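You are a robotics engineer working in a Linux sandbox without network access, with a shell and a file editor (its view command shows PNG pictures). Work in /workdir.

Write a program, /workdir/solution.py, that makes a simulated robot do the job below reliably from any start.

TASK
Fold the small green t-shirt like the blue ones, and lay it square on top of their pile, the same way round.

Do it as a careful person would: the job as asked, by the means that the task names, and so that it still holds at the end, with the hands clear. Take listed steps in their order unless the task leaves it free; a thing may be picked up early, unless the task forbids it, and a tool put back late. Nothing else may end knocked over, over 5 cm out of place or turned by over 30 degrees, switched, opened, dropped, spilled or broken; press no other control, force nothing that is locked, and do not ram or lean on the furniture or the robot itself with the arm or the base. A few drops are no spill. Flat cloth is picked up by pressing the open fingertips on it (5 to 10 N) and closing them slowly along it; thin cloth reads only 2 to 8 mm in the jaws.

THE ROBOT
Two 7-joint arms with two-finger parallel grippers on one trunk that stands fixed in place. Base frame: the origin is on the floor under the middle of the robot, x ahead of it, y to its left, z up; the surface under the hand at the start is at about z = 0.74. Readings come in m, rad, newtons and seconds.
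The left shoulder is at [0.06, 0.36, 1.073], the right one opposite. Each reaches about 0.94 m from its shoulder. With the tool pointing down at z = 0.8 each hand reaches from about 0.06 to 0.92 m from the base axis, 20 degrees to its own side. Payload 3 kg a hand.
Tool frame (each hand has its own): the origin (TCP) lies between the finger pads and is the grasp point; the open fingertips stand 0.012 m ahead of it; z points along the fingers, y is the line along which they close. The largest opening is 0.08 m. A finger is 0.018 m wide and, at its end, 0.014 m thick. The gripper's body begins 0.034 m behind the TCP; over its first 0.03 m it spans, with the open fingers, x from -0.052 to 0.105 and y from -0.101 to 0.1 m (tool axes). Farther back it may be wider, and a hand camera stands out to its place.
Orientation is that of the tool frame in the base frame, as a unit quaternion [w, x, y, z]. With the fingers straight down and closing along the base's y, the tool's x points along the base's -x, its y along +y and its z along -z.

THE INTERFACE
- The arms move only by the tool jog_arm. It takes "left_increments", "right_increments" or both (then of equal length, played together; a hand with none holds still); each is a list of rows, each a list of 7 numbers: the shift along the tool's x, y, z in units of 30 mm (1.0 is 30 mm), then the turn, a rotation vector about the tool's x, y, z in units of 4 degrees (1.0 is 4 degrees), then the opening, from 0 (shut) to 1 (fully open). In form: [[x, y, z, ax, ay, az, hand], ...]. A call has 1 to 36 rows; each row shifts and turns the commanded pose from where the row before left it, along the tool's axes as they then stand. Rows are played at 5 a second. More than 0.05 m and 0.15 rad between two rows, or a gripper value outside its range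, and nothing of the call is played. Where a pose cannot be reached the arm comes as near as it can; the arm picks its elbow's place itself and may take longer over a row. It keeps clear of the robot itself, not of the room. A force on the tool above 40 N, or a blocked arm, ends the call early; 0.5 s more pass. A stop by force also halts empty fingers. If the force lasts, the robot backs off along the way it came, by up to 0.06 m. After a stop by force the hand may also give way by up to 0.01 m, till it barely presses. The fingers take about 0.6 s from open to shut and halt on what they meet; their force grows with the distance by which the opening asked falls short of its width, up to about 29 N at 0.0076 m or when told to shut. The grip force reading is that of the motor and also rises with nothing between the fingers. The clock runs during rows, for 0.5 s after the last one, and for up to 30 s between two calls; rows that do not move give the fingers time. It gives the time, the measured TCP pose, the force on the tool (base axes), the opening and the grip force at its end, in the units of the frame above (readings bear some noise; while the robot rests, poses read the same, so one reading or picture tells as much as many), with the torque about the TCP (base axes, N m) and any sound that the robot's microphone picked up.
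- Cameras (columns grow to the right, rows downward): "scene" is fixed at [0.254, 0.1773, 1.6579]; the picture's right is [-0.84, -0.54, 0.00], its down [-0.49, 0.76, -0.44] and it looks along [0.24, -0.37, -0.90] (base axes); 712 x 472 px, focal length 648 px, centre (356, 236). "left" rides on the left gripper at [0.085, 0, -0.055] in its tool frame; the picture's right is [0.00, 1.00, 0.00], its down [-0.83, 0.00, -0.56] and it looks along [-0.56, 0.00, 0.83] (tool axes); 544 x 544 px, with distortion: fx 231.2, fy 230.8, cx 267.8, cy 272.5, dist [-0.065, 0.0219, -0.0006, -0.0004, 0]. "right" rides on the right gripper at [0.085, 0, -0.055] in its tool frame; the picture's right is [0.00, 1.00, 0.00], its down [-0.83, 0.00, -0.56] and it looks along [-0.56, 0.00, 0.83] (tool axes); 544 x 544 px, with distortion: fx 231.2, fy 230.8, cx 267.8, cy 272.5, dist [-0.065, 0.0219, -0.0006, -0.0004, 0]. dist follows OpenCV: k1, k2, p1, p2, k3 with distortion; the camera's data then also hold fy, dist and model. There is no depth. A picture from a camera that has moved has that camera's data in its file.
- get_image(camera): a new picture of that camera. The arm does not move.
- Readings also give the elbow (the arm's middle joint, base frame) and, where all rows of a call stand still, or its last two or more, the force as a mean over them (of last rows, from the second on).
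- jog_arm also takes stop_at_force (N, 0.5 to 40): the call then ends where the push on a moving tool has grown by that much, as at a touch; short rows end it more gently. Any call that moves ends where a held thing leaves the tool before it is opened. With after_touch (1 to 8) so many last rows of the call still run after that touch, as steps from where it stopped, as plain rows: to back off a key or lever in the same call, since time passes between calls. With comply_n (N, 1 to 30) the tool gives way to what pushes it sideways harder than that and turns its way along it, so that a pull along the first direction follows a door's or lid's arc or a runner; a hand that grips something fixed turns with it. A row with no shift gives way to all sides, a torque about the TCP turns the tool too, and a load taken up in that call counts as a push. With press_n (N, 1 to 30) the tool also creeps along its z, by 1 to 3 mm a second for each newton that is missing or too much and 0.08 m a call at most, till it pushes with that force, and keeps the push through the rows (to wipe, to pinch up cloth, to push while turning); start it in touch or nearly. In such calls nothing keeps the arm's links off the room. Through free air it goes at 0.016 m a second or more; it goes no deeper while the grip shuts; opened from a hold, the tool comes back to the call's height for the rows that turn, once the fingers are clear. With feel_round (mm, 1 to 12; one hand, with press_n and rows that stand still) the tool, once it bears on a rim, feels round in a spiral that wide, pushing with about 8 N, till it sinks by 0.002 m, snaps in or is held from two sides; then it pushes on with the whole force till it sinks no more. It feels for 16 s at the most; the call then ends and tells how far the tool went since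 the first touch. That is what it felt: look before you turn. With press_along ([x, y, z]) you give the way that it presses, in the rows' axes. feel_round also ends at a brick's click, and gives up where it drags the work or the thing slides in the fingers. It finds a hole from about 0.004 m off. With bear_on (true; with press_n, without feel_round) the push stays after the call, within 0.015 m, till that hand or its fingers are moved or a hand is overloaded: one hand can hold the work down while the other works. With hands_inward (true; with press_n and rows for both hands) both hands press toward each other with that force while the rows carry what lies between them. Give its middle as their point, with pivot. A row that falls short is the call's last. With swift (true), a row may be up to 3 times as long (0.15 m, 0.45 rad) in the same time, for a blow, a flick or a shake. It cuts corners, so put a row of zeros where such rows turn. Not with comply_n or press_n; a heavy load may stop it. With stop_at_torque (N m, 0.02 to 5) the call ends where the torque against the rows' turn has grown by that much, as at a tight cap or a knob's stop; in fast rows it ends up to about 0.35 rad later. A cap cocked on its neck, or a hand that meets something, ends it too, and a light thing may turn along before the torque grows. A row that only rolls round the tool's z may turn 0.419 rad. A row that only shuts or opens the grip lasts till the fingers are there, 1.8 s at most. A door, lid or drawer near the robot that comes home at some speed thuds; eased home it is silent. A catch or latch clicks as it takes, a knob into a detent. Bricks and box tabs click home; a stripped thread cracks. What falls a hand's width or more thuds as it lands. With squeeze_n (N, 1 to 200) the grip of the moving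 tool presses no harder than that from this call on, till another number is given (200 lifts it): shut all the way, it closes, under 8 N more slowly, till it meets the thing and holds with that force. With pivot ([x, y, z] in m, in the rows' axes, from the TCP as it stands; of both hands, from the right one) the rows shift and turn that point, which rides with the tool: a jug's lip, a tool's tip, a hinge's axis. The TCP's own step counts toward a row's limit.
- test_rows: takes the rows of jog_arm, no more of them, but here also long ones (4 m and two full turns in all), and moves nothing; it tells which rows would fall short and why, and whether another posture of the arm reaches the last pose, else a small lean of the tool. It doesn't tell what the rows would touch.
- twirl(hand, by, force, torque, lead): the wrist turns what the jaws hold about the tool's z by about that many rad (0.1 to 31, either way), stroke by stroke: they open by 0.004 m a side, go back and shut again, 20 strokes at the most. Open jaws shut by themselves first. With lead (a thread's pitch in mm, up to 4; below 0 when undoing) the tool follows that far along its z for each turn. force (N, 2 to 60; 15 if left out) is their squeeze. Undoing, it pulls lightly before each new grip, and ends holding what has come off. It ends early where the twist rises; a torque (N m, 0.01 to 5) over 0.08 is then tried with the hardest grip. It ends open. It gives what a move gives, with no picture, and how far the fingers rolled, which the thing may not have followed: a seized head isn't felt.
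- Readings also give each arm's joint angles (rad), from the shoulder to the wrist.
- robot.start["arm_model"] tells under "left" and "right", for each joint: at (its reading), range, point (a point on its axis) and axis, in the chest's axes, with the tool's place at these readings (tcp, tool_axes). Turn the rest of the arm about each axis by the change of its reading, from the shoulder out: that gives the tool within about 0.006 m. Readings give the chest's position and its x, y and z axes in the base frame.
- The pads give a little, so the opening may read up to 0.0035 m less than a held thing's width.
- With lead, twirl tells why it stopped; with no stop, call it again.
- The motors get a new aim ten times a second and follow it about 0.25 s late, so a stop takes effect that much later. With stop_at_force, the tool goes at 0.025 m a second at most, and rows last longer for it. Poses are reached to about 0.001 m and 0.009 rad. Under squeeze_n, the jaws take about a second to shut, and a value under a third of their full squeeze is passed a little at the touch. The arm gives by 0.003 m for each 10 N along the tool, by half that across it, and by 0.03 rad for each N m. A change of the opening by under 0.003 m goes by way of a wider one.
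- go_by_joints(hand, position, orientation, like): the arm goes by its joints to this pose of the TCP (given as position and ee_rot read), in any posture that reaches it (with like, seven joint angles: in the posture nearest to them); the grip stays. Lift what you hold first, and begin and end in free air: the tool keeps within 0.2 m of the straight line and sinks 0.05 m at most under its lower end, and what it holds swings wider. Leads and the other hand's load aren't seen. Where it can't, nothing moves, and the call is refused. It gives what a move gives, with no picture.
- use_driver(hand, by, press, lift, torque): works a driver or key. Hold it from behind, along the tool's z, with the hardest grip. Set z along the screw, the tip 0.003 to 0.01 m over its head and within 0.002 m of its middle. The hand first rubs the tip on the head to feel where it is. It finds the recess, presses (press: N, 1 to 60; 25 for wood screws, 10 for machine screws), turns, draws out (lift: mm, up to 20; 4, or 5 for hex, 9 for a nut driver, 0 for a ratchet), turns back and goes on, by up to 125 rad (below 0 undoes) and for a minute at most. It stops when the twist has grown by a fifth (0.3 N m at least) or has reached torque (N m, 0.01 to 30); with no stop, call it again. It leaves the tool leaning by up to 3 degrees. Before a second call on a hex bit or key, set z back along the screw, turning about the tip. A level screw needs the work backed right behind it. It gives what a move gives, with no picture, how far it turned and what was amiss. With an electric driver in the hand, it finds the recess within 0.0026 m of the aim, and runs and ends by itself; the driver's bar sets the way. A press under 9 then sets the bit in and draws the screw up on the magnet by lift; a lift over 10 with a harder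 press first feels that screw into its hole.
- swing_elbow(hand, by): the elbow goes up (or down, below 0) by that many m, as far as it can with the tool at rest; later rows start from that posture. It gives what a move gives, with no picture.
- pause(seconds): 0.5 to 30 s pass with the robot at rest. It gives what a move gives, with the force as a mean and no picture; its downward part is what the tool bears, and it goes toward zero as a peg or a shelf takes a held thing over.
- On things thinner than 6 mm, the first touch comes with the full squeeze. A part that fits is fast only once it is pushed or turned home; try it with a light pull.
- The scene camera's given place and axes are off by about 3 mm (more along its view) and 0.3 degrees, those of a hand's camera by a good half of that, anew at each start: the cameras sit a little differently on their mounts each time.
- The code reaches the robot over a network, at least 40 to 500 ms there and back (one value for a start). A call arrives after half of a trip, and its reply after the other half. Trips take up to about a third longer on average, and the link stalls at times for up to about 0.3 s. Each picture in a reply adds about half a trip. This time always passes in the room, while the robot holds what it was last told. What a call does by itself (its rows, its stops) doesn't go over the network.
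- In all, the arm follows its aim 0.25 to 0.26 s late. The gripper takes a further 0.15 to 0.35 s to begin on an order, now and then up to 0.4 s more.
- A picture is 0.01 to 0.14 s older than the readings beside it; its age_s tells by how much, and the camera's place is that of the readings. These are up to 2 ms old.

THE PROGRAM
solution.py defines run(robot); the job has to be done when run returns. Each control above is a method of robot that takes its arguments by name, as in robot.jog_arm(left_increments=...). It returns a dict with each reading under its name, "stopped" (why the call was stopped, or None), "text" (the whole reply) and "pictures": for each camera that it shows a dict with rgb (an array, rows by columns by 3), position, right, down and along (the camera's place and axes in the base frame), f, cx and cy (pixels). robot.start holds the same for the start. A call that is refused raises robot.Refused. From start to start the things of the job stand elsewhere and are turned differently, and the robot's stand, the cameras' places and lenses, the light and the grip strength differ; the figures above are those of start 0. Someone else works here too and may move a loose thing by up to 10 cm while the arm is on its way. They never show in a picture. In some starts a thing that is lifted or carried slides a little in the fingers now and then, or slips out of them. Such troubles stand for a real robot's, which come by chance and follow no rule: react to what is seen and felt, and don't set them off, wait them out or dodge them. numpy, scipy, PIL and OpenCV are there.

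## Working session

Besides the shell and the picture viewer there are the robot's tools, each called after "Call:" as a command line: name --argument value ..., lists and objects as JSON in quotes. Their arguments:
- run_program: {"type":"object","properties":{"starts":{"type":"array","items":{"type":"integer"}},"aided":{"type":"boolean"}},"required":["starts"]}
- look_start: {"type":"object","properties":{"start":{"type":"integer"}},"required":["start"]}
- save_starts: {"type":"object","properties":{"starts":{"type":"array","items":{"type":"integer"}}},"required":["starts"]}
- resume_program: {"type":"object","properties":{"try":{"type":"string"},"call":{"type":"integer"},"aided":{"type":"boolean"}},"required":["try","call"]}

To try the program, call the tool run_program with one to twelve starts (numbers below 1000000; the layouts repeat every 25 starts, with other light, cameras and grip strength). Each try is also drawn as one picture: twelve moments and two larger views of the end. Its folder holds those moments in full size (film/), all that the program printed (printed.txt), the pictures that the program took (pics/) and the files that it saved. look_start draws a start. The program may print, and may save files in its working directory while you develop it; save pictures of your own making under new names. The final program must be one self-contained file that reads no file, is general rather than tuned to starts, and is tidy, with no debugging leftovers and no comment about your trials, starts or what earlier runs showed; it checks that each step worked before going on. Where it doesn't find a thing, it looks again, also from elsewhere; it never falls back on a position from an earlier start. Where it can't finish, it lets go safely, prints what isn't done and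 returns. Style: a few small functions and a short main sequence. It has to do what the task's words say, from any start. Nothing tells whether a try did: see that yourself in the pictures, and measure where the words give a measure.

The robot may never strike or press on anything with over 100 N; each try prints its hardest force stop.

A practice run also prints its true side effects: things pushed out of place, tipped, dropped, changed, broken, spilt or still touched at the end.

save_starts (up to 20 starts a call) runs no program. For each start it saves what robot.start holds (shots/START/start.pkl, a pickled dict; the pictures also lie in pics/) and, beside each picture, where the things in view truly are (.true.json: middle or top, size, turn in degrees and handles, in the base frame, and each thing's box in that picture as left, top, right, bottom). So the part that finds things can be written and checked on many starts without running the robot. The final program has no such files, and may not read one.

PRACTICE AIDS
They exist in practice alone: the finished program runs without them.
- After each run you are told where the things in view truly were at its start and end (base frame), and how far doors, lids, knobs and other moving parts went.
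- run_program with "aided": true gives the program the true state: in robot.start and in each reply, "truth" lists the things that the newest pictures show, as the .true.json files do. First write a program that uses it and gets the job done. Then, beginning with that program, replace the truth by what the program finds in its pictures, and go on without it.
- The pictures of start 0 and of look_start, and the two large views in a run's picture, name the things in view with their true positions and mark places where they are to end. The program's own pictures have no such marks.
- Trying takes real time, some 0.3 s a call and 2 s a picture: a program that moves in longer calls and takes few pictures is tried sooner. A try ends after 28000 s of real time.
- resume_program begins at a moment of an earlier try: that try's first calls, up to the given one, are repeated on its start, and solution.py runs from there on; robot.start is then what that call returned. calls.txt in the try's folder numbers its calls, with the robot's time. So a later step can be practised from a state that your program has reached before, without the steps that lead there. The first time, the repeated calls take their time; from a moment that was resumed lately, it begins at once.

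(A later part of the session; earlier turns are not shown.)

Call:
run_program --starts '[435,426,427,431,433,436,438,439,442,443,446,447]'

```text
start 435: the program ran to its end; ended at 184 s after 106 calls; force stops 1, the hardest at 40 N; side effects: none; picture: runs/018_start435/film.png
truly, at the start (base frame, m): small green t-shirt middle [0.66, 0.181, 0.742]; folded blue t-shirt middle [0.666, -0.364, 0.771], turned -65.0 degrees; folded blue t-shirt middle [0.673, -0.359, 0.75], turned -67.0 degrees
truly, at the end (base frame, m): small green t-shirt middle [0.664, -0.357, 0.792]; folded blue t-shirt middle [0.66, -0.367, 0.771], turned -65.0 degrees; folded blue t-shirt middle [0.672, -0.359, 0.75], turned -67.0 degrees
The green shirt lies folded on the pile.

start 426: the program ran to its end; ended at 148 s after 75 calls; force stops 0; side effects: none; picture: runs/018_start426/film.png
truly, at the start (base frame, m): small green t-shirt middle [0.511, 0.053, 0.742]; folded blue t-shirt middle [0.537, -0.328, 0.771], turned -115.0 degrees; folded blue t-shirt middle [0.546, -0.324, 0.75], turned -117.0 degrees
truly, at the end (base frame, m): small green t-shirt middle [0.529, -0.329, 0.794]; folded blue t-shirt middle [0.536, -0.328, 0.771], turned -115.0 degrees; folded blue t-shirt middle [0.546, -0.324, 0.75], turned -117.0 degrees
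The green shirt lies folded on the pile.

start 427: the program ran to its end; ended at 144 s after 74 calls; force stops 0; side effects: none; picture: runs/018_start427/film.png
truly, at the start (base frame, m): small green t-shirt middle [0.542, 0.006, 0.742]; folded blue t-shirt middle [0.433, -0.423, 0.771], turned -69.0 degrees; folded blue t-shirt middle [0.441, -0.414, 0.75], turned -71.0 degrees
truly, at the end (base frame, m): small green t-shirt middle [0.429, -0.422, 0.794]; folded blue t-shirt middle [0.426, -0.425, 0.771], turned -69.0 degrees; folded blue t-shirt middle [0.44, -0.415, 0.75], turned -71.0 degrees
The green shirt lies folded on the pile.

start 431: the program ran to its end; ended at 132 s after 75 calls; force stops 0; side effects: none; picture: runs/018_start431/film.png
truly, at the start (base frame, m): small green t-shirt middle [0.509, 0.071, 0.742]; folded blue t-shirt middle [0.538, -0.318, 0.771], turned -81.0 degrees; folded blue t-shirt middle [0.549, -0.306, 0.75], turned -83.0 degrees
truly, at the end (base frame, m): small green t-shirt middle [0.535, -0.316, 0.795]; folded blue t-shirt middle [0.536, -0.318, 0.771], turned -81.0 degrees; folded blue t-shirt middle [0.549, -0.306, 0.75], turned -83.0 degrees
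The green shirt lies folded on the pile.

start 433: the program ran to its end; ended at 145 s after 84 calls; force stops 0; side effects: none; picture: runs/018_start433/film.png
truly, at the start (base frame, m): small green t-shirt middle [0.542, 0.051, 0.742]; folded blue t-shirt middle [0.41, -0.391, 0.771], turned -93.0 degrees; folded blue t-shirt middle [0.42, -0.391, 0.75], turned -96.0 degrees
truly, at the end (base frame, m): small green t-shirt middle [0.405, -0.392, 0.793]; folded blue t-shirt middle [0.401, -0.39, 0.771], turned -94.0 degrees; folded blue t-shirt middle [0.418, -0.391, 0.75], turned -96.0 degrees
The green shirt lies folded on the pile.

start 436: the program ran to its end; ended at 134 s after 75 calls; force stops 0; side effects: none; picture: runs/018_start436/film.png
truly, at the start (base frame, m): small green t-shirt middle [0.544, -0.024, 0.742]; folded blue t-shirt middle [0.533, -0.49, 0.771], turned -96.0 degrees; folded blue t-shirt middle [0.543, -0.493, 0.75], turned -98.0 degrees
truly, at the end (base frame, m): small green t-shirt middle [0.532, -0.485, 0.794]; folded blue t-shirt middle [0.532, -0.49, 0.771], turned -96.0 degrees; folded blue t-shirt middle [0.543, -0.493, 0.75], turned -98.0 degrees
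The green shirt lies folded on the pile.

start 438: the program ran to its end; ended at 152 s after 86 calls; force stops 0; side effects: none; picture: runs/018_start438/film.png
truly, at the start (base frame, m): small green t-shirt middle [0.502, 0.004, 0.742]; folded blue t-shirt middle [0.521, -0.428, 0.771], turned -104.0 degrees; folded blue t-shirt middle [0.531, -0.428, 0.75], turned -107.0 degrees
truly, at the end (base frame, m): small green t-shirt middle [0.517, -0.432, 0.794]; folded blue t-shirt middle [0.521, -0.428, 0.771], turned -104.0 degrees; folded blue t-shirt middle [0.531, -0.428, 0.75], turned -107.0 degrees
The green shirt lies folded on the pile.

start 439: the program ran to its end; ended at 149 s after 84 calls; force stops 0; side effects: none; picture: runs/018_start439/film.png
truly, at the start (base frame, m): small green t-shirt middle [0.485, 0.0, 0.742]; folded blue t-shirt middle [0.483, -0.433, 0.771], turned -117.0 degrees; folded blue t-shirt middle [0.491, -0.429, 0.75], turned -120.0 degrees
truly, at the end (base frame, m): small green t-shirt middle [0.481, -0.433, 0.794]; folded blue t-shirt middle [0.472, -0.427, 0.771], turned -117.0 degrees; folded blue t-shirt middle [0.489, -0.428, 0.75], turned -120.0 degrees
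The green shirt lies folded on the pile.

start 442: the program ran to its end; ended at 154 s after 75 calls; force stops 0; side effects: none; picture: runs/018_start442/film.png
truly, at the start (base frame, m): small green t-shirt middle [0.527, 0.028, 0.742]; folded blue t-shirt middle [0.442, -0.496, 0.771], turned -91.0 degrees; folded blue t-shirt middle [0.452, -0.494, 0.75], turned -93.0 degrees
truly, at the end (base frame, m): small green t-shirt middle [0.442, -0.498, 0.793]; folded blue t-shirt middle [0.427, -0.496, 0.771], turned -92.0 degrees; folded blue t-shirt middle [0.449, -0.494, 0.75], turned -94.0 degrees
The green shirt lies folded on the pile.

start 443: the program ran to its end; ended at 152 s after 84 calls; force stops 0; side effects: none; picture: runs/018_start443/film.png
truly, at the start (base frame, m): small green t-shirt middle [0.486, 0.041, 0.742]; folded blue t-shirt middle [0.421, -0.458, 0.771], turned -112.0 degrees; folded blue t-shirt middle [0.431, -0.454, 0.75], turned -114.0 degrees
truly, at the end (base frame, m): small green t-shirt middle [0.415, -0.464, 0.794]; folded blue t-shirt middle [0.421, -0.458, 0.771], turned -112.0 degrees; folded blue t-shirt middle [0.431, -0.454, 0.75], turned -114.0 degrees
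The green shirt lies folded on the pile.

start 446: the program ran to its end; ended at 173 s after 84 calls; force stops 0; side effects: none; picture: runs/018_start446/film.png
truly, at the start (base frame, m): small green t-shirt middle [0.469, 0.032, 0.742]; folded blue t-shirt middle [0.554, -0.42, 0.771], turned -58.0 degrees; folded blue t-shirt middle [0.559, -0.415, 0.75], turned -60.0 degrees
truly, at the end (base frame, m): small green t-shirt middle [0.55, -0.419, 0.794]; folded blue t-shirt middle [0.542, -0.427, 0.771], turned -58.0 degrees; folded blue t-shirt middle [0.556, -0.417, 0.75], turned -60.0 degrees
The green shirt lies folded on the pile.

start 447: the program ran to its end; ended at 130 s after 75 calls; force stops 0; side effects: none; picture: runs/018_start447/film.png
truly, at the start (base frame, m): small green t-shirt middle [0.536, 0.026, 0.742]; folded blue t-shirt middle [0.491, -0.508, 0.771], turned -91.0 degrees; folded blue t-shirt middle [0.501, -0.506, 0.75], turned -94.0 degrees
truly, at the end (base frame, m): small green t-shirt middle [0.485, -0.515, 0.795]; folded blue t-shirt middle [0.488, -0.508, 0.771], turned -91.0 degrees; folded blue t-shirt middle [0.501, -0.506, 0.75], turned -94.0 degrees
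The green shirt lies folded on the pile.
```

```bash
cd /workdir && cat dev/main.py
```

```text
"""Fold the green t-shirt (both sides in, then in half) and lay it face up on the blue pile."""
import itertools

import cv2
import numpy as np
from scipy import ndimage, optimize
from scipy.spatial.transform import Rotation

SIDE = {"left": 1, "right": -1}
TABLE = 0.74
TIP = 0.012
JAW = 0.08
EMPTY = 0.0011
FINGER_ROW = 330
TRIES = 4
RUN_UP = 0.075
FINGER = 0.014
CELL = 0.002
MAP = np.stack(np.meshgrid(np.arange(0.1, 1.25, CELL), np.arange(-0.95, 0.75, CELL), indexing="ij"), -1)


class Unfinished(Exception):
    """A step failed and cannot be put right."""


class Frame:
    """A place on the table and the size of what lies there: u runs toward the collar, w to its left."""

    def __init__(self, origin, yaw, length=0.0, width=0.0, height=0.0):
        self.origin, self.yaw = np.asarray(origin, float), float(yaw)
        self.length, self.width, self.height = length, width, height
        self.axes = np.array([[np.cos(yaw), np.sin(yaw)], [-np.sin(yaw), np.cos(yaw)]])

    def world(self, uw):
        return self.origin + np.asarray(uw) @ self.axes

    def local(self, xy):
        return (np.asarray(xy) - self.origin) @ self.axes.T

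    def pose(self, u, w, height, turn=0.0, lean=(0.0, 0.0)):
        """Tool pose with the fingertips `height` over the table at (u, w); the wrist leans toward +u and +w."""
        rot = (Rotation.from_euler("z", self.yaw) * Rotation.from_rotvec([-lean[1], lean[0], 0])
               * Rotation.from_euler("ZY", [turn, np.pi]))
        return np.append(self.world([u, w]), TABLE + height) - rot.apply([0, 0, TIP]), rot


def wrap(angle):
    return (angle + np.pi) % (2 * np.pi) - np.pi


def nearby(frame, far):
    shifts, turns = np.arange(-far, far + 0.01, 0.02), np.radians(np.arange(-30, 31, 6))
    return [Frame(frame.origin + (x, y), frame.yaw + turn) for x, y, turn in itertools.product(shifts, shifts, turns)]


class Arms:
    """Moves the hands along paths; each stop of a path maps a hand to (position, rotation[, opening])."""

    def __init__(self, robot):
        self.robot, self.state = robot, robot.start
        self.opening = {hand: min(JAW, self.state[hand + "_opening"]) for hand in SIDE}
        self.shoulder = {hand: np.add(self.state["chest position"], self.state["arm_model"][hand]["point"][0])
                         for hand in SIDE}

    def pose(self, hand):
        quaternion = np.roll(self.state[hand + "_ee_rot"], -1)
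        return np.array(self.state[hand + "_position"]), Rotation.from_quat(quaternion)

    def holds(self, hand):
        return self.state[hand + "_opening"] > EMPTY

    def picture(self, camera):
        return self.robot.get_image(camera=camera)["pictures"][camera]

    def eased(self, hand, position, rot):
        """The pose, leant about the fingertips as little as keeps the arm from full stretch and full bend."""
        tips = position + rot.apply([0, 0, TIP])
        out = tips - self.shoulder[hand]
        axis = np.array([-out[1], out[0], 0]) / np.hypot(*out[:2])
        leans = Rotation.from_rotvec(np.outer(sorted(np.linspace(-0.6, 0.6, 61), key=abs), axis)) * rot
        along = leans.apply([0, 0, 1])
        flange = out - (0.207 + TIP) * along
        axial = np.sum(flange * along, 1)
        wrist = np.hypot(axial, np.sqrt(np.sum(flange ** 2, 1) - axial ** 2) - 0.088)
        best = np.argmin(np.abs(wrist - np.clip(wrist, 0.245, 0.708)))
        return tips - TIP * along[best], leans[int(best)]

    def move(self, path, step=0.045, **options):
        """Follow the path; true if every hand arrived."""
        now = {hand: self.pose(hand) for hand in path[0]}
        opening, rows = dict(self.opening), {hand: [] for hand in now}
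        for stop in path:
            aim = {hand: self.eased(hand, *stop[hand][:2]) for hand in now}
            ways = {hand: (aim[hand][0] - p, (r.inv() * aim[hand][1]).as_rotvec()) for hand, (p, r) in now.items()}
            count = int(np.ceil(max(max(1, np.linalg.norm(shift) / step, np.linalg.norm(spin) / 0.14)
                                    for shift, spin in ways.values())))
            for hand, (shift, spin) in ways.items():
                opening[hand] = stop[hand][2] if len(stop[hand]) > 2 else opening[hand]
                for k in range(count):
                    rot = now[hand][1] * Rotation.from_rotvec(spin * k / count)
                    rows[hand].append([*rot.inv().apply(shift) / count / 0.03, *np.degrees(spin) / count / 4,
                                       opening[hand] / JAW])
            now = aim
        for first in range(0, max(map(len, rows.values())), 36):
            part = {hand + "_increments": np.array(r[first:first + 36]).tolist() for hand, r in rows.items()}
            self.state = self.robot.jog_arm(**part, **options)
            self.opening.update({hand: JAW * part[hand + "_increments"][-1][6] for hand in rows})
            if self.state["stopped"]:
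                return False
        return all(np.linalg.norm(self.pose(hand)[0] - now[hand][0]) < 0.02 for hand in now)

    def go(self, path, **options):
        if not self.move(path, **options):
            raise Unfinished(f"a hand did not get where it was sent ({self.state['stopped'] or 'out of reach'})")


# Seeing

def project(pic, xy, height):
    """Pixel columns, rows and visibility of the points xy at that height over the table."""
    rays = np.concatenate([xy, np.full(xy.shape[:-1] + (1,), TABLE + height)], -1) - pic["position"]
    depth = np.maximum(rays @ pic["along"], 1e-3)
    x, y = rays @ pic["right"] / depth, rays @ pic["down"] / depth
    r2 = np.minimum(x * x + y * y, 4.0)
    k1, k2, p1, p2, k3 = pic.get("dist", np.zeros(5))
    gain = 1 + r2 * (k1 + r2 * (k2 + r2 * k3))
    col = pic["cx"] + pic["f"] * (x * gain + 2 * p1 * x * y + p2 * (r2 + 2 * x * x))
    row = pic["cy"] + pic.get("fy", pic["f"]) * (y * gain + p1 * (r2 + 2 * y * y) + 2 * p2 * x * y)
    rows, cols = pic["rgb"].shape[:2]
    seen = (r2 < 4) & (col > 1) & (col < cols - 2) & (row > 1) & (row < (FINGER_ROW if "dist" in pic else rows - 2))
    return col.astype("f4"), row.astype("f4"), seen


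def colour_mask(pic, colour):
    rgb = cv2.GaussianBlur(pic["rgb"], (0, 0), 0.8).astype("f4") + 4
    grey = (rgb.min(-1) > 0.75 * rgb.max(-1)) & (rgb.min(-1) > 90) & (rgb.max(-1) < 250)
    white = np.median(rgb[grey], 0) if grey.sum() > 500 else np.ones(3)
    r, g, b = np.moveaxis(rgb / (white / white.mean()), -1, 0)
    if colour == "green":
        return (g > 1.25 * r) & (g > 1.08 * b) & (g - r > 8)
    return (b > 1.35 * r) & (b > 1.2 * g) & (b - r > 8)


def top_view(pics, colour, height):
    """The map cells that have this colour in every picture that sees them, and the cells seen at all."""
    mask, known = np.ones(MAP.shape[:2], bool), np.zeros(MAP.shape[:2], bool)
    for pic in pics:
        col, row, seen = project(pic, MAP, height)
        mask &= ~seen | (cv2.remap(colour_mask(pic, colour).astype("f4"), col, row, cv2.INTER_LINEAR) > 0.5)
        known |= seen
    return mask & known, known


def largest_patch(mask):
    mask = cv2.morphologyEx(mask.astype("u1"), cv2.MORPH_OPEN, np.ones((3, 3), "u1"))
    mask = cv2.morphologyEx(mask, cv2.MORPH_CLOSE, np.ones((5, 5), "u1"))
    contours = cv2.findContours(mask, cv2.RETR_EXTERNAL, cv2.CHAIN_APPROX_NONE)[0]
    patch = np.zeros_like(mask)
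    if contours:
        cv2.drawContours(patch, [max(contours, key=cv2.contourArea)], -1, 1, -1)
    return patch > 0


def area(patch):
    return patch.sum() * CELL ** 2


def outline(patch):
    cells = cv2.findContours(patch.astype("u1"), cv2.RETR_EXTERNAL, cv2.CHAIN_APPROX_NONE)[0][0][:, 0]
    return MAP[cells[:, 1], cells[:, 0]]


def edge_distance(patch):
    """A function that gives the signed distance of points from the patch's edge."""
    field = (ndimage.distance_transform_edt(~patch) - ndimage.distance_transform_edt(patch) + patch) * CELL
    return lambda xy: ndimage.map_coordinates(field, ((xy - MAP[0, 0]) / CELL).T, order=1, mode="nearest")


def fit_frame(residual, guess):
    fit = optimize.least_squares(lambda p: residual(Frame(p[:2], p[2])), [*guess.origin, guess.yaw],
                                 loss="cauchy", f_scale=0.004, x_scale=[0.01, 0.01, 0.05])
    return Frame(fit.x[:2], fit.x[2])


def flat_shirt(patch):
    """The frame on the spread shirt's line of symmetry, midway between hem and collar."""
    edge, distance, centre = outline(patch)[::4], edge_distance(patch), MAP[patch].mean(0)

    def mirrored(frame):
        return distance(frame.world(frame.local(edge) * [1, -1]))

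    yaw = min(np.radians(np.arange(-90, 90, 2)), key=lambda a: np.abs(mirrored(Frame(centre, a))).mean())
    frame = fit_frame(lambda f: np.append(mirrored(f), f.local(centre)[0]), Frame(centre, yaw))
    u, w = frame.local(edge).T
    middle = (u.min() + u.max()) / 2
    return Frame(frame.world([middle, 0]), frame.yaw + np.pi * (u[np.abs(w).argmax()] < middle))


def refit(shirt, edge, patch):
    """The shirt's frame now, from a part of its edge (in its own frame) that should have kept its shape."""
    distance = edge_distance(patch)

    def misfit(frame):
        return np.abs(distance(frame.world(edge))).clip(0, 0.02).mean()

    shirt = fit_frame(lambda frame: distance(frame.world(edge)), min(nearby(shirt, 0.12), key=misfit))
    if misfit(shirt) > 0.01:
        raise Unfinished("the shirt no longer lies flat")
    return shirt


def box(patch, yaw):
    """The frame and size of a roughly rectangular patch whose length runs about along yaw."""
    edge = outline(patch)
    centre, _, angle = cv2.minAreaRect(edge.astype("f4"))
    frame = Frame(centre, yaw + wrap(4 * (np.radians(angle) - yaw)) / 4)
    u, w = frame.local(edge).T
    sides = [(np.abs(u) < 0.72 * u.max()) & (side * w > 0) for side in (1, -1)]
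    left, right = (np.polyfit(u[side], w[side], 1) for side in sides)
    slope, offset = (left + right) / 2
    frame = Frame(frame.world([0, offset]), frame.yaw + np.arctan(slope))
    u = frame.local(edge)[:, 0]
    return Frame(frame.world([(u.min() + u.max()) / 2, 0]), frame.yaw, np.ptp(u), left[1] - right[1])


def top_height(pics, centre):
    """The height at which two pictures agree best around centre."""
    grid = centre + np.moveaxis(np.mgrid[-0.06:0.06:CELL, -0.06:0.06:CELL], 0, -1)

    def agreement(height):
        views = [cv2.remap(pic["rgb"][..., 0], *project(pic, grid, height)[:2], cv2.INTER_LINEAR) for pic in pics]
        return np.corrcoef(views[0].ravel(), views[1].ravel())[0, 1]

    return max(np.arange(0, 0.13, 0.002), key=agreement)


def viewpoint(xy, height=0.36):
    beyond = max(0, xy[0] - 0.68)
    return (*Frame(xy, 0).pose(0.04 - beyond, 0, height, lean=(0.2 - 1.5 * beyond, 0)), 0.06)


def look_with_both(arms, xy):
    arms.go([{hand: viewpoint(xy + [0, 0.15 * side]) for hand, side in SIDE.items()}])
    return [arms.picture(hand) for hand in SIDE]


def look_with_right(arms, xy):
    pics = []
    for shift in (0.06, -0.06):
        arms.go([{"right": viewpoint(xy + [0, shift], 0.32)}])
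        pics.append(arms.picture("right"))
    return pics


def search(arms, look, colour, height, guess):
    """Look near the guess, then elsewhere, till a patch of that colour is seen whole and from above."""
    elsewhere = iter(np.array([[0.5, 0], [0.65, 0.15], [0.65, -0.2]]) - [0, 0.35 * (look is look_with_right)])
    for _ in range(6):
        guess = next(elsewhere, None) if guess is None else guess
        if guess is None:
            break
        pics = look(arms, guess)
        mask, known = top_view(pics, colour, height)
        patch = largest_patch(mask)
        if area(patch) < 0.01:
            guess = None
        elif known[ndimage.binary_dilation(patch, iterations=3)].all() and np.hypot(*MAP[patch].mean(0) - guess) < 0.1:
            return patch, pics
        else:
            guess = MAP[patch].mean(0)
    raise Unfinished(f"no {colour} shirt was found")


def first_guess(arms, colour):
    masks = [top_view([pic], colour, 0.02)[0] for pic in arms.robot.start["pictures"].values()]
    patch = largest_patch(np.any(masks, 0))
    return MAP[patch].mean(0) if area(patch) > 0.005 else None


def find_shirt(arms, guess, height, look=look_with_both):
    return search(arms, look, "green", height, guess)[0]


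def find_pile(arms, guess):
    """The top blue shirt's frame and size."""
    patch, pics = search(arms, look_with_right, "blue", 0.03, guess)
    height = top_height(pics, MAP[patch].mean(0))
    patch = largest_patch(top_view(pics, "blue", height - 0.005)[0])

    def collar_score(frame):
        u, w = frame.local(MAP[patch]).T
        neckline = min(u[side * w > 0.03].max() for side in (1, -1)) - u[np.abs(w) < 0.01].max()
        return neckline + 0.2 * (frame.length - frame.width)

    pile = max((box(patch, k * np.pi / 2) for k in range(-1, 3)), key=collar_score)
    pile.height = height
    return pile


# Handling

class Grip:
    """A pinch on the cloth's edge: one finger `bite` inside it, the other `gap` outside and `drop` lower."""

    def __init__(self, frame, edge, inward, bite, gap, drop, turn=0.0, lean=(0.0, 0.0)):
        self.frame, self.turn, self.inward, self.opening = frame, turn, np.array(inward, float), bite + gap
        self.point = edge + self.inward * (bite - gap) / 2
        self.lean = lean - self.inward * drop / (self.opening + FINGER)

    def at(self, along, height, opening=0.0):
        return (*self.frame.pose(*self.point + along * self.inward, height, self.turn, self.lean), opening)


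def come_down(arms, hands_at, patch, height):
    """Lower the hands to just over the cloth; false if their cameras show that it no longer lies as in patch."""
    arms.go([hands_at(height + 0.08)])
    mask, known = top_view([arms.picture(hand) for hand in hands_at(0)], "green", height)
    changed = (mask ^ patch) & known & ~ndimage.binary_erosion(patch, iterations=18)
    if area(ndimage.binary_erosion(changed, iterations=5)) > 0.0004:
        return False
    arms.go([hands_at(height + z) for z in (0.035, 0.015, 0.003)])
    return True


def let_go(arms, hands):
    """Open the hands where they are and lift them clear."""
    here = {hand: arms.pose(hand) for hand in hands}
    arms.move([{hand: (position + [0, 0, up], rot, max(0.05, arms.opening[hand])) for hand, (position, rot) in here.items()}
               for up in (0, 0.005, 0.015, 0.12)])


def slide(arms, spots, way, patch, height):
    """Press the open fingertips on these spots of the cloth and slide it along the frames of way."""
    def hands(z, frame=way[0]):
        return {hand: (*frame.pose(*spot, z), JAW) for hand, spot in spots.items()}

    moved = come_down(arms, hands, patch, height) and arms.move(
        [hands(height + 0.003, frame) for frame in way[:1] * 4 + way], step=0.02, press_n=4)
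    let_go(arms, spots)
    return moved


def pinch(arms, grips, patch, height):
    """Press the open fingertips on the cloth and close them; true if every hand holds it."""
    if not come_down(arms, lambda z: {hand: g.at(0, z, g.opening) for hand, g in grips.items()}, patch, height):
        return False
    here = {hand: arms.pose(hand) for hand in grips}
    arms.move([here] * 3 + [{hand: (*here[hand], 0) for hand in grips}], press_n=7, squeeze_n=25)
    return all(map(arms.holds, grips))


def turn_over(arms, grips, spans, patch, height):
    """Pinch the edge, carry it over in an arc and let it go; if a hand loses it, lay it back instead."""
    def arc(share):
        angle = np.pi * share
        rise = 0.4 * np.sin(angle) * (1 - 0.3 * share)
        return {hand: grip.at(spans[hand] * (1 - np.cos(angle)) / 2, 0.003 + 0.035 * share + rise * spans[hand])
                for hand, grip in grips.items()}

    if not pinch(arms, grips, patch, height):
        let_go(arms, grips)
    elif arms.move([arc(share) for share in np.linspace(0, 1, 13)[1:]]) and all(map(arms.holds, grips)):
        arms.move([{hand: grip.at(spans[hand] + on, 0.038 + up, 0.05) for hand, grip in grips.items()}
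                   for on, up in ((0, 0), (0.009, 0), (0.018, 0.005), (0.035, 0.015), (0.04, 0.08))])
    else:
        arms.move([arc(share) for share in (0.3, 0.15, 0.05)])
        let_go(arms, grips)


def strain(arms, shirt):
    """By how much each part of the folding would be too cramped or too far for the arms, with the shirt here."""
    hem = shirt.world([-0.225, 0])
    excess = [0.27 - hem[0], abs(hem[1]) - 0.08]
    for hand, side in SIDE.items():
        sleeve_end, shoulder = shirt.world([[0.1, -0.11 * side], [0.195, 0.075 * side]]) - arms.shoulder[hand][:2]
        excess += [np.hypot(*sleeve_end) - 0.81, np.hypot(*shoulder) - 0.765]
    return np.array(excess)


def better_place(arms, shirt, patch, pile, give):
    """A place of less strain, clear of the pile and at most `give` nearer to the table's edge; None if not needed."""
    edge = shirt.local(outline(patch))[::5]
    nearest = shirt.world(edge)[:, 0].min() - give

    def clearance(place):
        return (np.abs(pile.local(place.world(edge))) - [pile.length / 2, pile.width / 2]).max(1).min()

    def cost(place):
        way = np.hypot(np.hypot(*place.origin - shirt.origin), 0.3 * (place.yaw - shirt.yaw))
        return np.linalg.norm((strain(arms, place) + 0.015).clip(0)) + 0.1 * way

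    places = [p for p in nearby(shirt, 0.2) if p.world(edge)[:, 0].min() > nearest and clearance(p) > 0.04]
    goal = min(places, key=cost, default=shirt)
    worth_it = strain(arms, shirt).max() > 0.01 and cost(goal) < cost(shirt) - 0.012
    return goal if worth_it or clearance(shirt) < 0.025 else None


def slide_into_reach(arms, pile):
    """Find the spread shirt and, where need be, slide it with both hands to where it can be folded."""
    guess = first_guess(arms, "green")
    for _ in range(TRIES):
        patch = find_shirt(arms, guess, 0.003)
        shirt = flat_shirt(patch)
        goal = better_place(arms, shirt, patch, pile, 0.002)
        if goal is None:
            return shirt, patch
        way = shirt.local(goal.origin)
        lead = 0.14 * way[0] / max(np.linalg.norm(way), 0.02)
        slide(arms, {hand: (lead, 0.115 * side) for hand, side in SIDE.items()}, [shirt, goal], patch, 0.003)
        guess = goal.origin
    raise Unfinished("the shirt could not be brought within reach")


def side_grips(shirt, patch, side, half_width, drop):
    """Grips at the hem and at the sleeve, where these still stand out on that side, and how far each must go."""
    near, far = ("left", "right") if side < 0 else ("right", "left")
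    u, w = (shirt.local(outline(patch)) * [1, side]).T
    hem, sleeve = u[w > 0.05].min() + 0.025, u[(u > 0) & (w > w[u > 0].max() - 0.005)].mean() - 0.01
    edges = {near: (hem, w[np.abs(u - hem) < 0.01].max() + 0.001), far: (sleeve, w[np.abs(u - sleeve) < 0.003].max())}
    slack = {near: 0.018 if side < 0 else 0.0, far: 0.026 if side < 0 else 0.021}
    grips = {hand: Grip(shirt, np.multiply(edge, [1, side]), (0, -side), 0.027, 0.006, drop)
             for hand, edge in edges.items() if edge[1] > half_width + 0.04}
    return grips, {hand: 2 * (edges[hand][1] - 0.027 - half_width) - slack[hand] for hand in grips}


def fold_side(arms, shirt, patch, side, half_width):
    """Fold one side with its sleeve onto the back; gives the shirt's frame and patch after it."""
    near, far = ("left", "right") if side < 0 else ("right", "left")
    edge = shirt.local(outline(patch))[::5]
    kept = edge[side * edge[:, 1] < 0.05]
    for attempt in range(TRIES):
        grips, spans = side_grips(shirt, patch, side, half_width, 0.0015 + 0.001 * attempt)
        if not grips:
            return shirt, patch
        arms.go([{near: shirt.pose(-0.2, -side * 0.08, 0.22), far: shirt.pose(0.1, side * 0.2, 0.22)}])
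        turn_over(arms, grips, spans, patch, 0.003)
        arms.go([{near: shirt.pose(-0.2, -side * 0.15, 0.18), far: shirt.pose(0.1, side * 0.13, 0.18)}])
        patch = find_shirt(arms, shirt.origin, 0.003)
        shirt = refit(shirt, kept, patch)
    raise Unfinished("a side of the shirt is not folded in")


def shoulder_grips(strip, patch, length, drop):
    """Grips at the strip's two upper corners, and how far each must go to lay them on the hem."""
    u, w = strip.local(MAP[patch]).T
    grips, spans = {}, {}
    for hand, side in SIDE.items():
        across = side * ((side * w)[u > u.max() - 0.05].max() - 0.016)
        edge = u[np.abs(w - across) < 0.004].max()
        grips[hand] = Grip(strip, (edge, across), (-1, 0), 0.03, 0.006, drop, -side * np.pi / 2, (0, 0.05 * side))
        spans[hand] = length - 2 * (u.max() - edge + 0.03) + 0.018
    return grips, spans


def fold_in_half(arms, shirt, patch, pile):
    """Take the strip by its shoulders and lay them on the hem, which turns the print up; gives the packet's frame."""
    strip = box(patch, shirt.yaw)
    length, goal = strip.length, better_place(arms, strip, patch, pile, 0.06)
    if goal is not None:
        arms.go([{"left": strip.pose(0.12, 0.15, 0.22), "right": strip.pose(-0.15, -0.15, 0.22)}])
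        slide(arms, {"left": (0.12, 0), "right": (-0.15, 0)}, [strip, goal], patch, 0.008)
        arms.go([{"left": goal.pose(0.12, 0.15, 0.22), "right": goal.pose(-0.15, -0.15, 0.22)}])
        patch = find_shirt(arms, goal.origin, 0.003)
    for attempt in range(TRIES):
        strip = box(patch, strip.yaw)
        if strip.length < 0.6 * length and strip.width < 1.25 * pile.width:
            return box(patch, strip.yaw + np.pi)
        if strip.length < 0.85 * length:
            break
        turn_over(arms, *shoulder_grips(strip, patch, length, 0.0035 + 0.001 * attempt), patch, 0.008)
        patch = find_shirt(arms, strip.world([-0.06, 0]), 0.012)
    raise Unfinished("the shirt is not folded in half")


def slide_round(arms, packet, patch, pile):
    """Slide the packet round the pile, fold inward, to the pile's collar side; gives its new frame."""
    spot, radius = packet.world([0.05 - packet.length / 2, 0]), pile.length / 2 + RUN_UP + 0.05
    bearing = np.arctan2(*pile.local(spot)[::-1])
    entry, turn = pile.world([radius * np.cos(bearing), radius * np.sin(bearing)]), wrap(packet.yaw - pile.yaw - bearing)
    way = [Frame(spot + (entry - spot) * k, pile.yaw + bearing + turn * (1 - k)) for k in np.linspace(0, 1, 5)]
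    way += [Frame(pile.world([radius * np.cos(a), radius * np.sin(a)]), pile.yaw + a)
            for a in np.linspace(bearing, 0, 2 + int(abs(bearing) / 0.2))[1:]]
    way += [Frame(way[-1].origin, pile.yaw - 0.035 * bearing)]
    arms.go([{"right": Frame(spot, way[0].yaw / 2).pose(0, 0, 0.2)}])
    moved = slide(arms, {"right": (0, 0)}, way, patch, 0.012)
    return Frame(way[-1].world([packet.length / 2 - 0.05, 0]), pile.yaw) if moved else packet


def pinch_fold(arms, packet, patch, height):
    """Pinch the middle of the fold with the inner finger still, so that the halves stay even; true if it is held."""
    grip = Grip(packet, (-packet.length / 2, 0), (1, 0), 0.025, 0.012, 0, np.pi / 2)
    if not come_down(arms, lambda z: {"right": grip.at(0, z, grip.opening)}, patch, height):
        return False
    steps = np.arange(11)
    travel = np.clip((steps - 3.5) / 5, 0, 1) * (grip.opening / 2 - 0.002)
    opening = np.clip((8 - steps) / 5, 0, 1) * grip.opening
    arms.move([{"right": grip.at(travel[k], height + 0.003 - 0.0002 * k, opening[k])} for k in steps],
              press_n=9, squeeze_n=25)
    return arms.holds("right")


def draw_onto_pile(arms, packet, pile):
    """Draw the packet by its fold over the pile and let it go; gives the place where it should lie now."""
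    def hand_at(u, height, opening=0.0):
        return {"right": (*pile.pose(u, 0, height, np.pi / 2), opening)}

    position = arms.pose("right")[0]
    start, end = pile.local(position[:2])[0], 0.019 - pile.length / 2
    over = [(pile.length / 2 + 0.05, 0.08), (pile.length / 2 - 0.03, 0.08), (0, 0.052), (end, 0.04)]
    way = [hand_at(start - 0.01, position[2] - TABLE + 0.024)]
    way += [hand_at(u, pile.height + z) for u, z in over if u < start - 0.015]
    held = arms.move(way, step=0.025) and arms.holds("right")
    fold = arms.pose("right")[0][:2]
    if held:
        arms.move([hand_at(end - on, pile.height + 0.04 + up, 0.04)
                   for on, up in ((0, 0), (0.005, 0), (0.01, 0.005), (0.02, 0.015), (0.02, 0.08))])
    else:
        let_go(arms, ["right"])
    return Frame(fold + pile.axes[0] * (packet.length / 2 - 0.015), pile.yaw)


def lay_on_pile(arms, packet, pile):
    """Bring the packet to the pile's collar side and draw it on, till it is seen to lie square on top."""
    arms.go([{"left": viewpoint(np.array([0.45, 0.4]))}])
    for _ in range(2 * TRIES):
        apart = np.hypot(*packet.origin - pile.origin)
        height = 0.015 + pile.height * (apart < pile.length - 0.025)
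        patch = find_shirt(arms, packet.origin, height, look_with_right)
        packet = box(patch, packet.yaw)
        if apart > pile.length + 0.03:
            pile = find_pile(arms, pile.origin)
        off, turn = pile.local(packet.origin), abs(wrap(packet.yaw - pile.yaw))
        fold = pile.local(packet.world([-packet.length / 2, 0])) - [pile.length / 2 + RUN_UP, 0]
        on_pile = np.hypot(*off) < pile.length - 0.025
        if np.hypot(*off) < 0.025 and turn < 0.17:
            return
        if on_pile and off[0] < 0.02:
            raise Unfinished("the folded shirt lies askew on the pile")
        if not on_pile and (np.abs(fold).max() > 0.02 or turn > 0.15):
            packet = slide_round(arms, packet, patch, pile)
        elif pinch_fold(arms, packet, patch, height + 0.01 * on_pile):
            packet = draw_onto_pile(arms, packet, pile)
        else:
            let_go(arms, ["right"])
    raise Unfinished("the folded shirt is not on the pile")


def run(robot):
    arms = Arms(robot)
    try:
        pile = find_pile(arms, first_guess(arms, "blue"))
        shirt, patch = slide_into_reach(arms, pile)
        for side in (-1, 1):
            shirt, patch = fold_side(arms, shirt, patch, side, pile.width / 2)
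        packet = fold_in_half(arms, shirt, patch, pile)
        lay_on_pile(arms, packet, pile)
        print("The green shirt lies folded on the pile.")
    except (Unfinished, robot.Refused) as problem:
        let_go(arms, SIDE)
        print("Not done:", problem)
```

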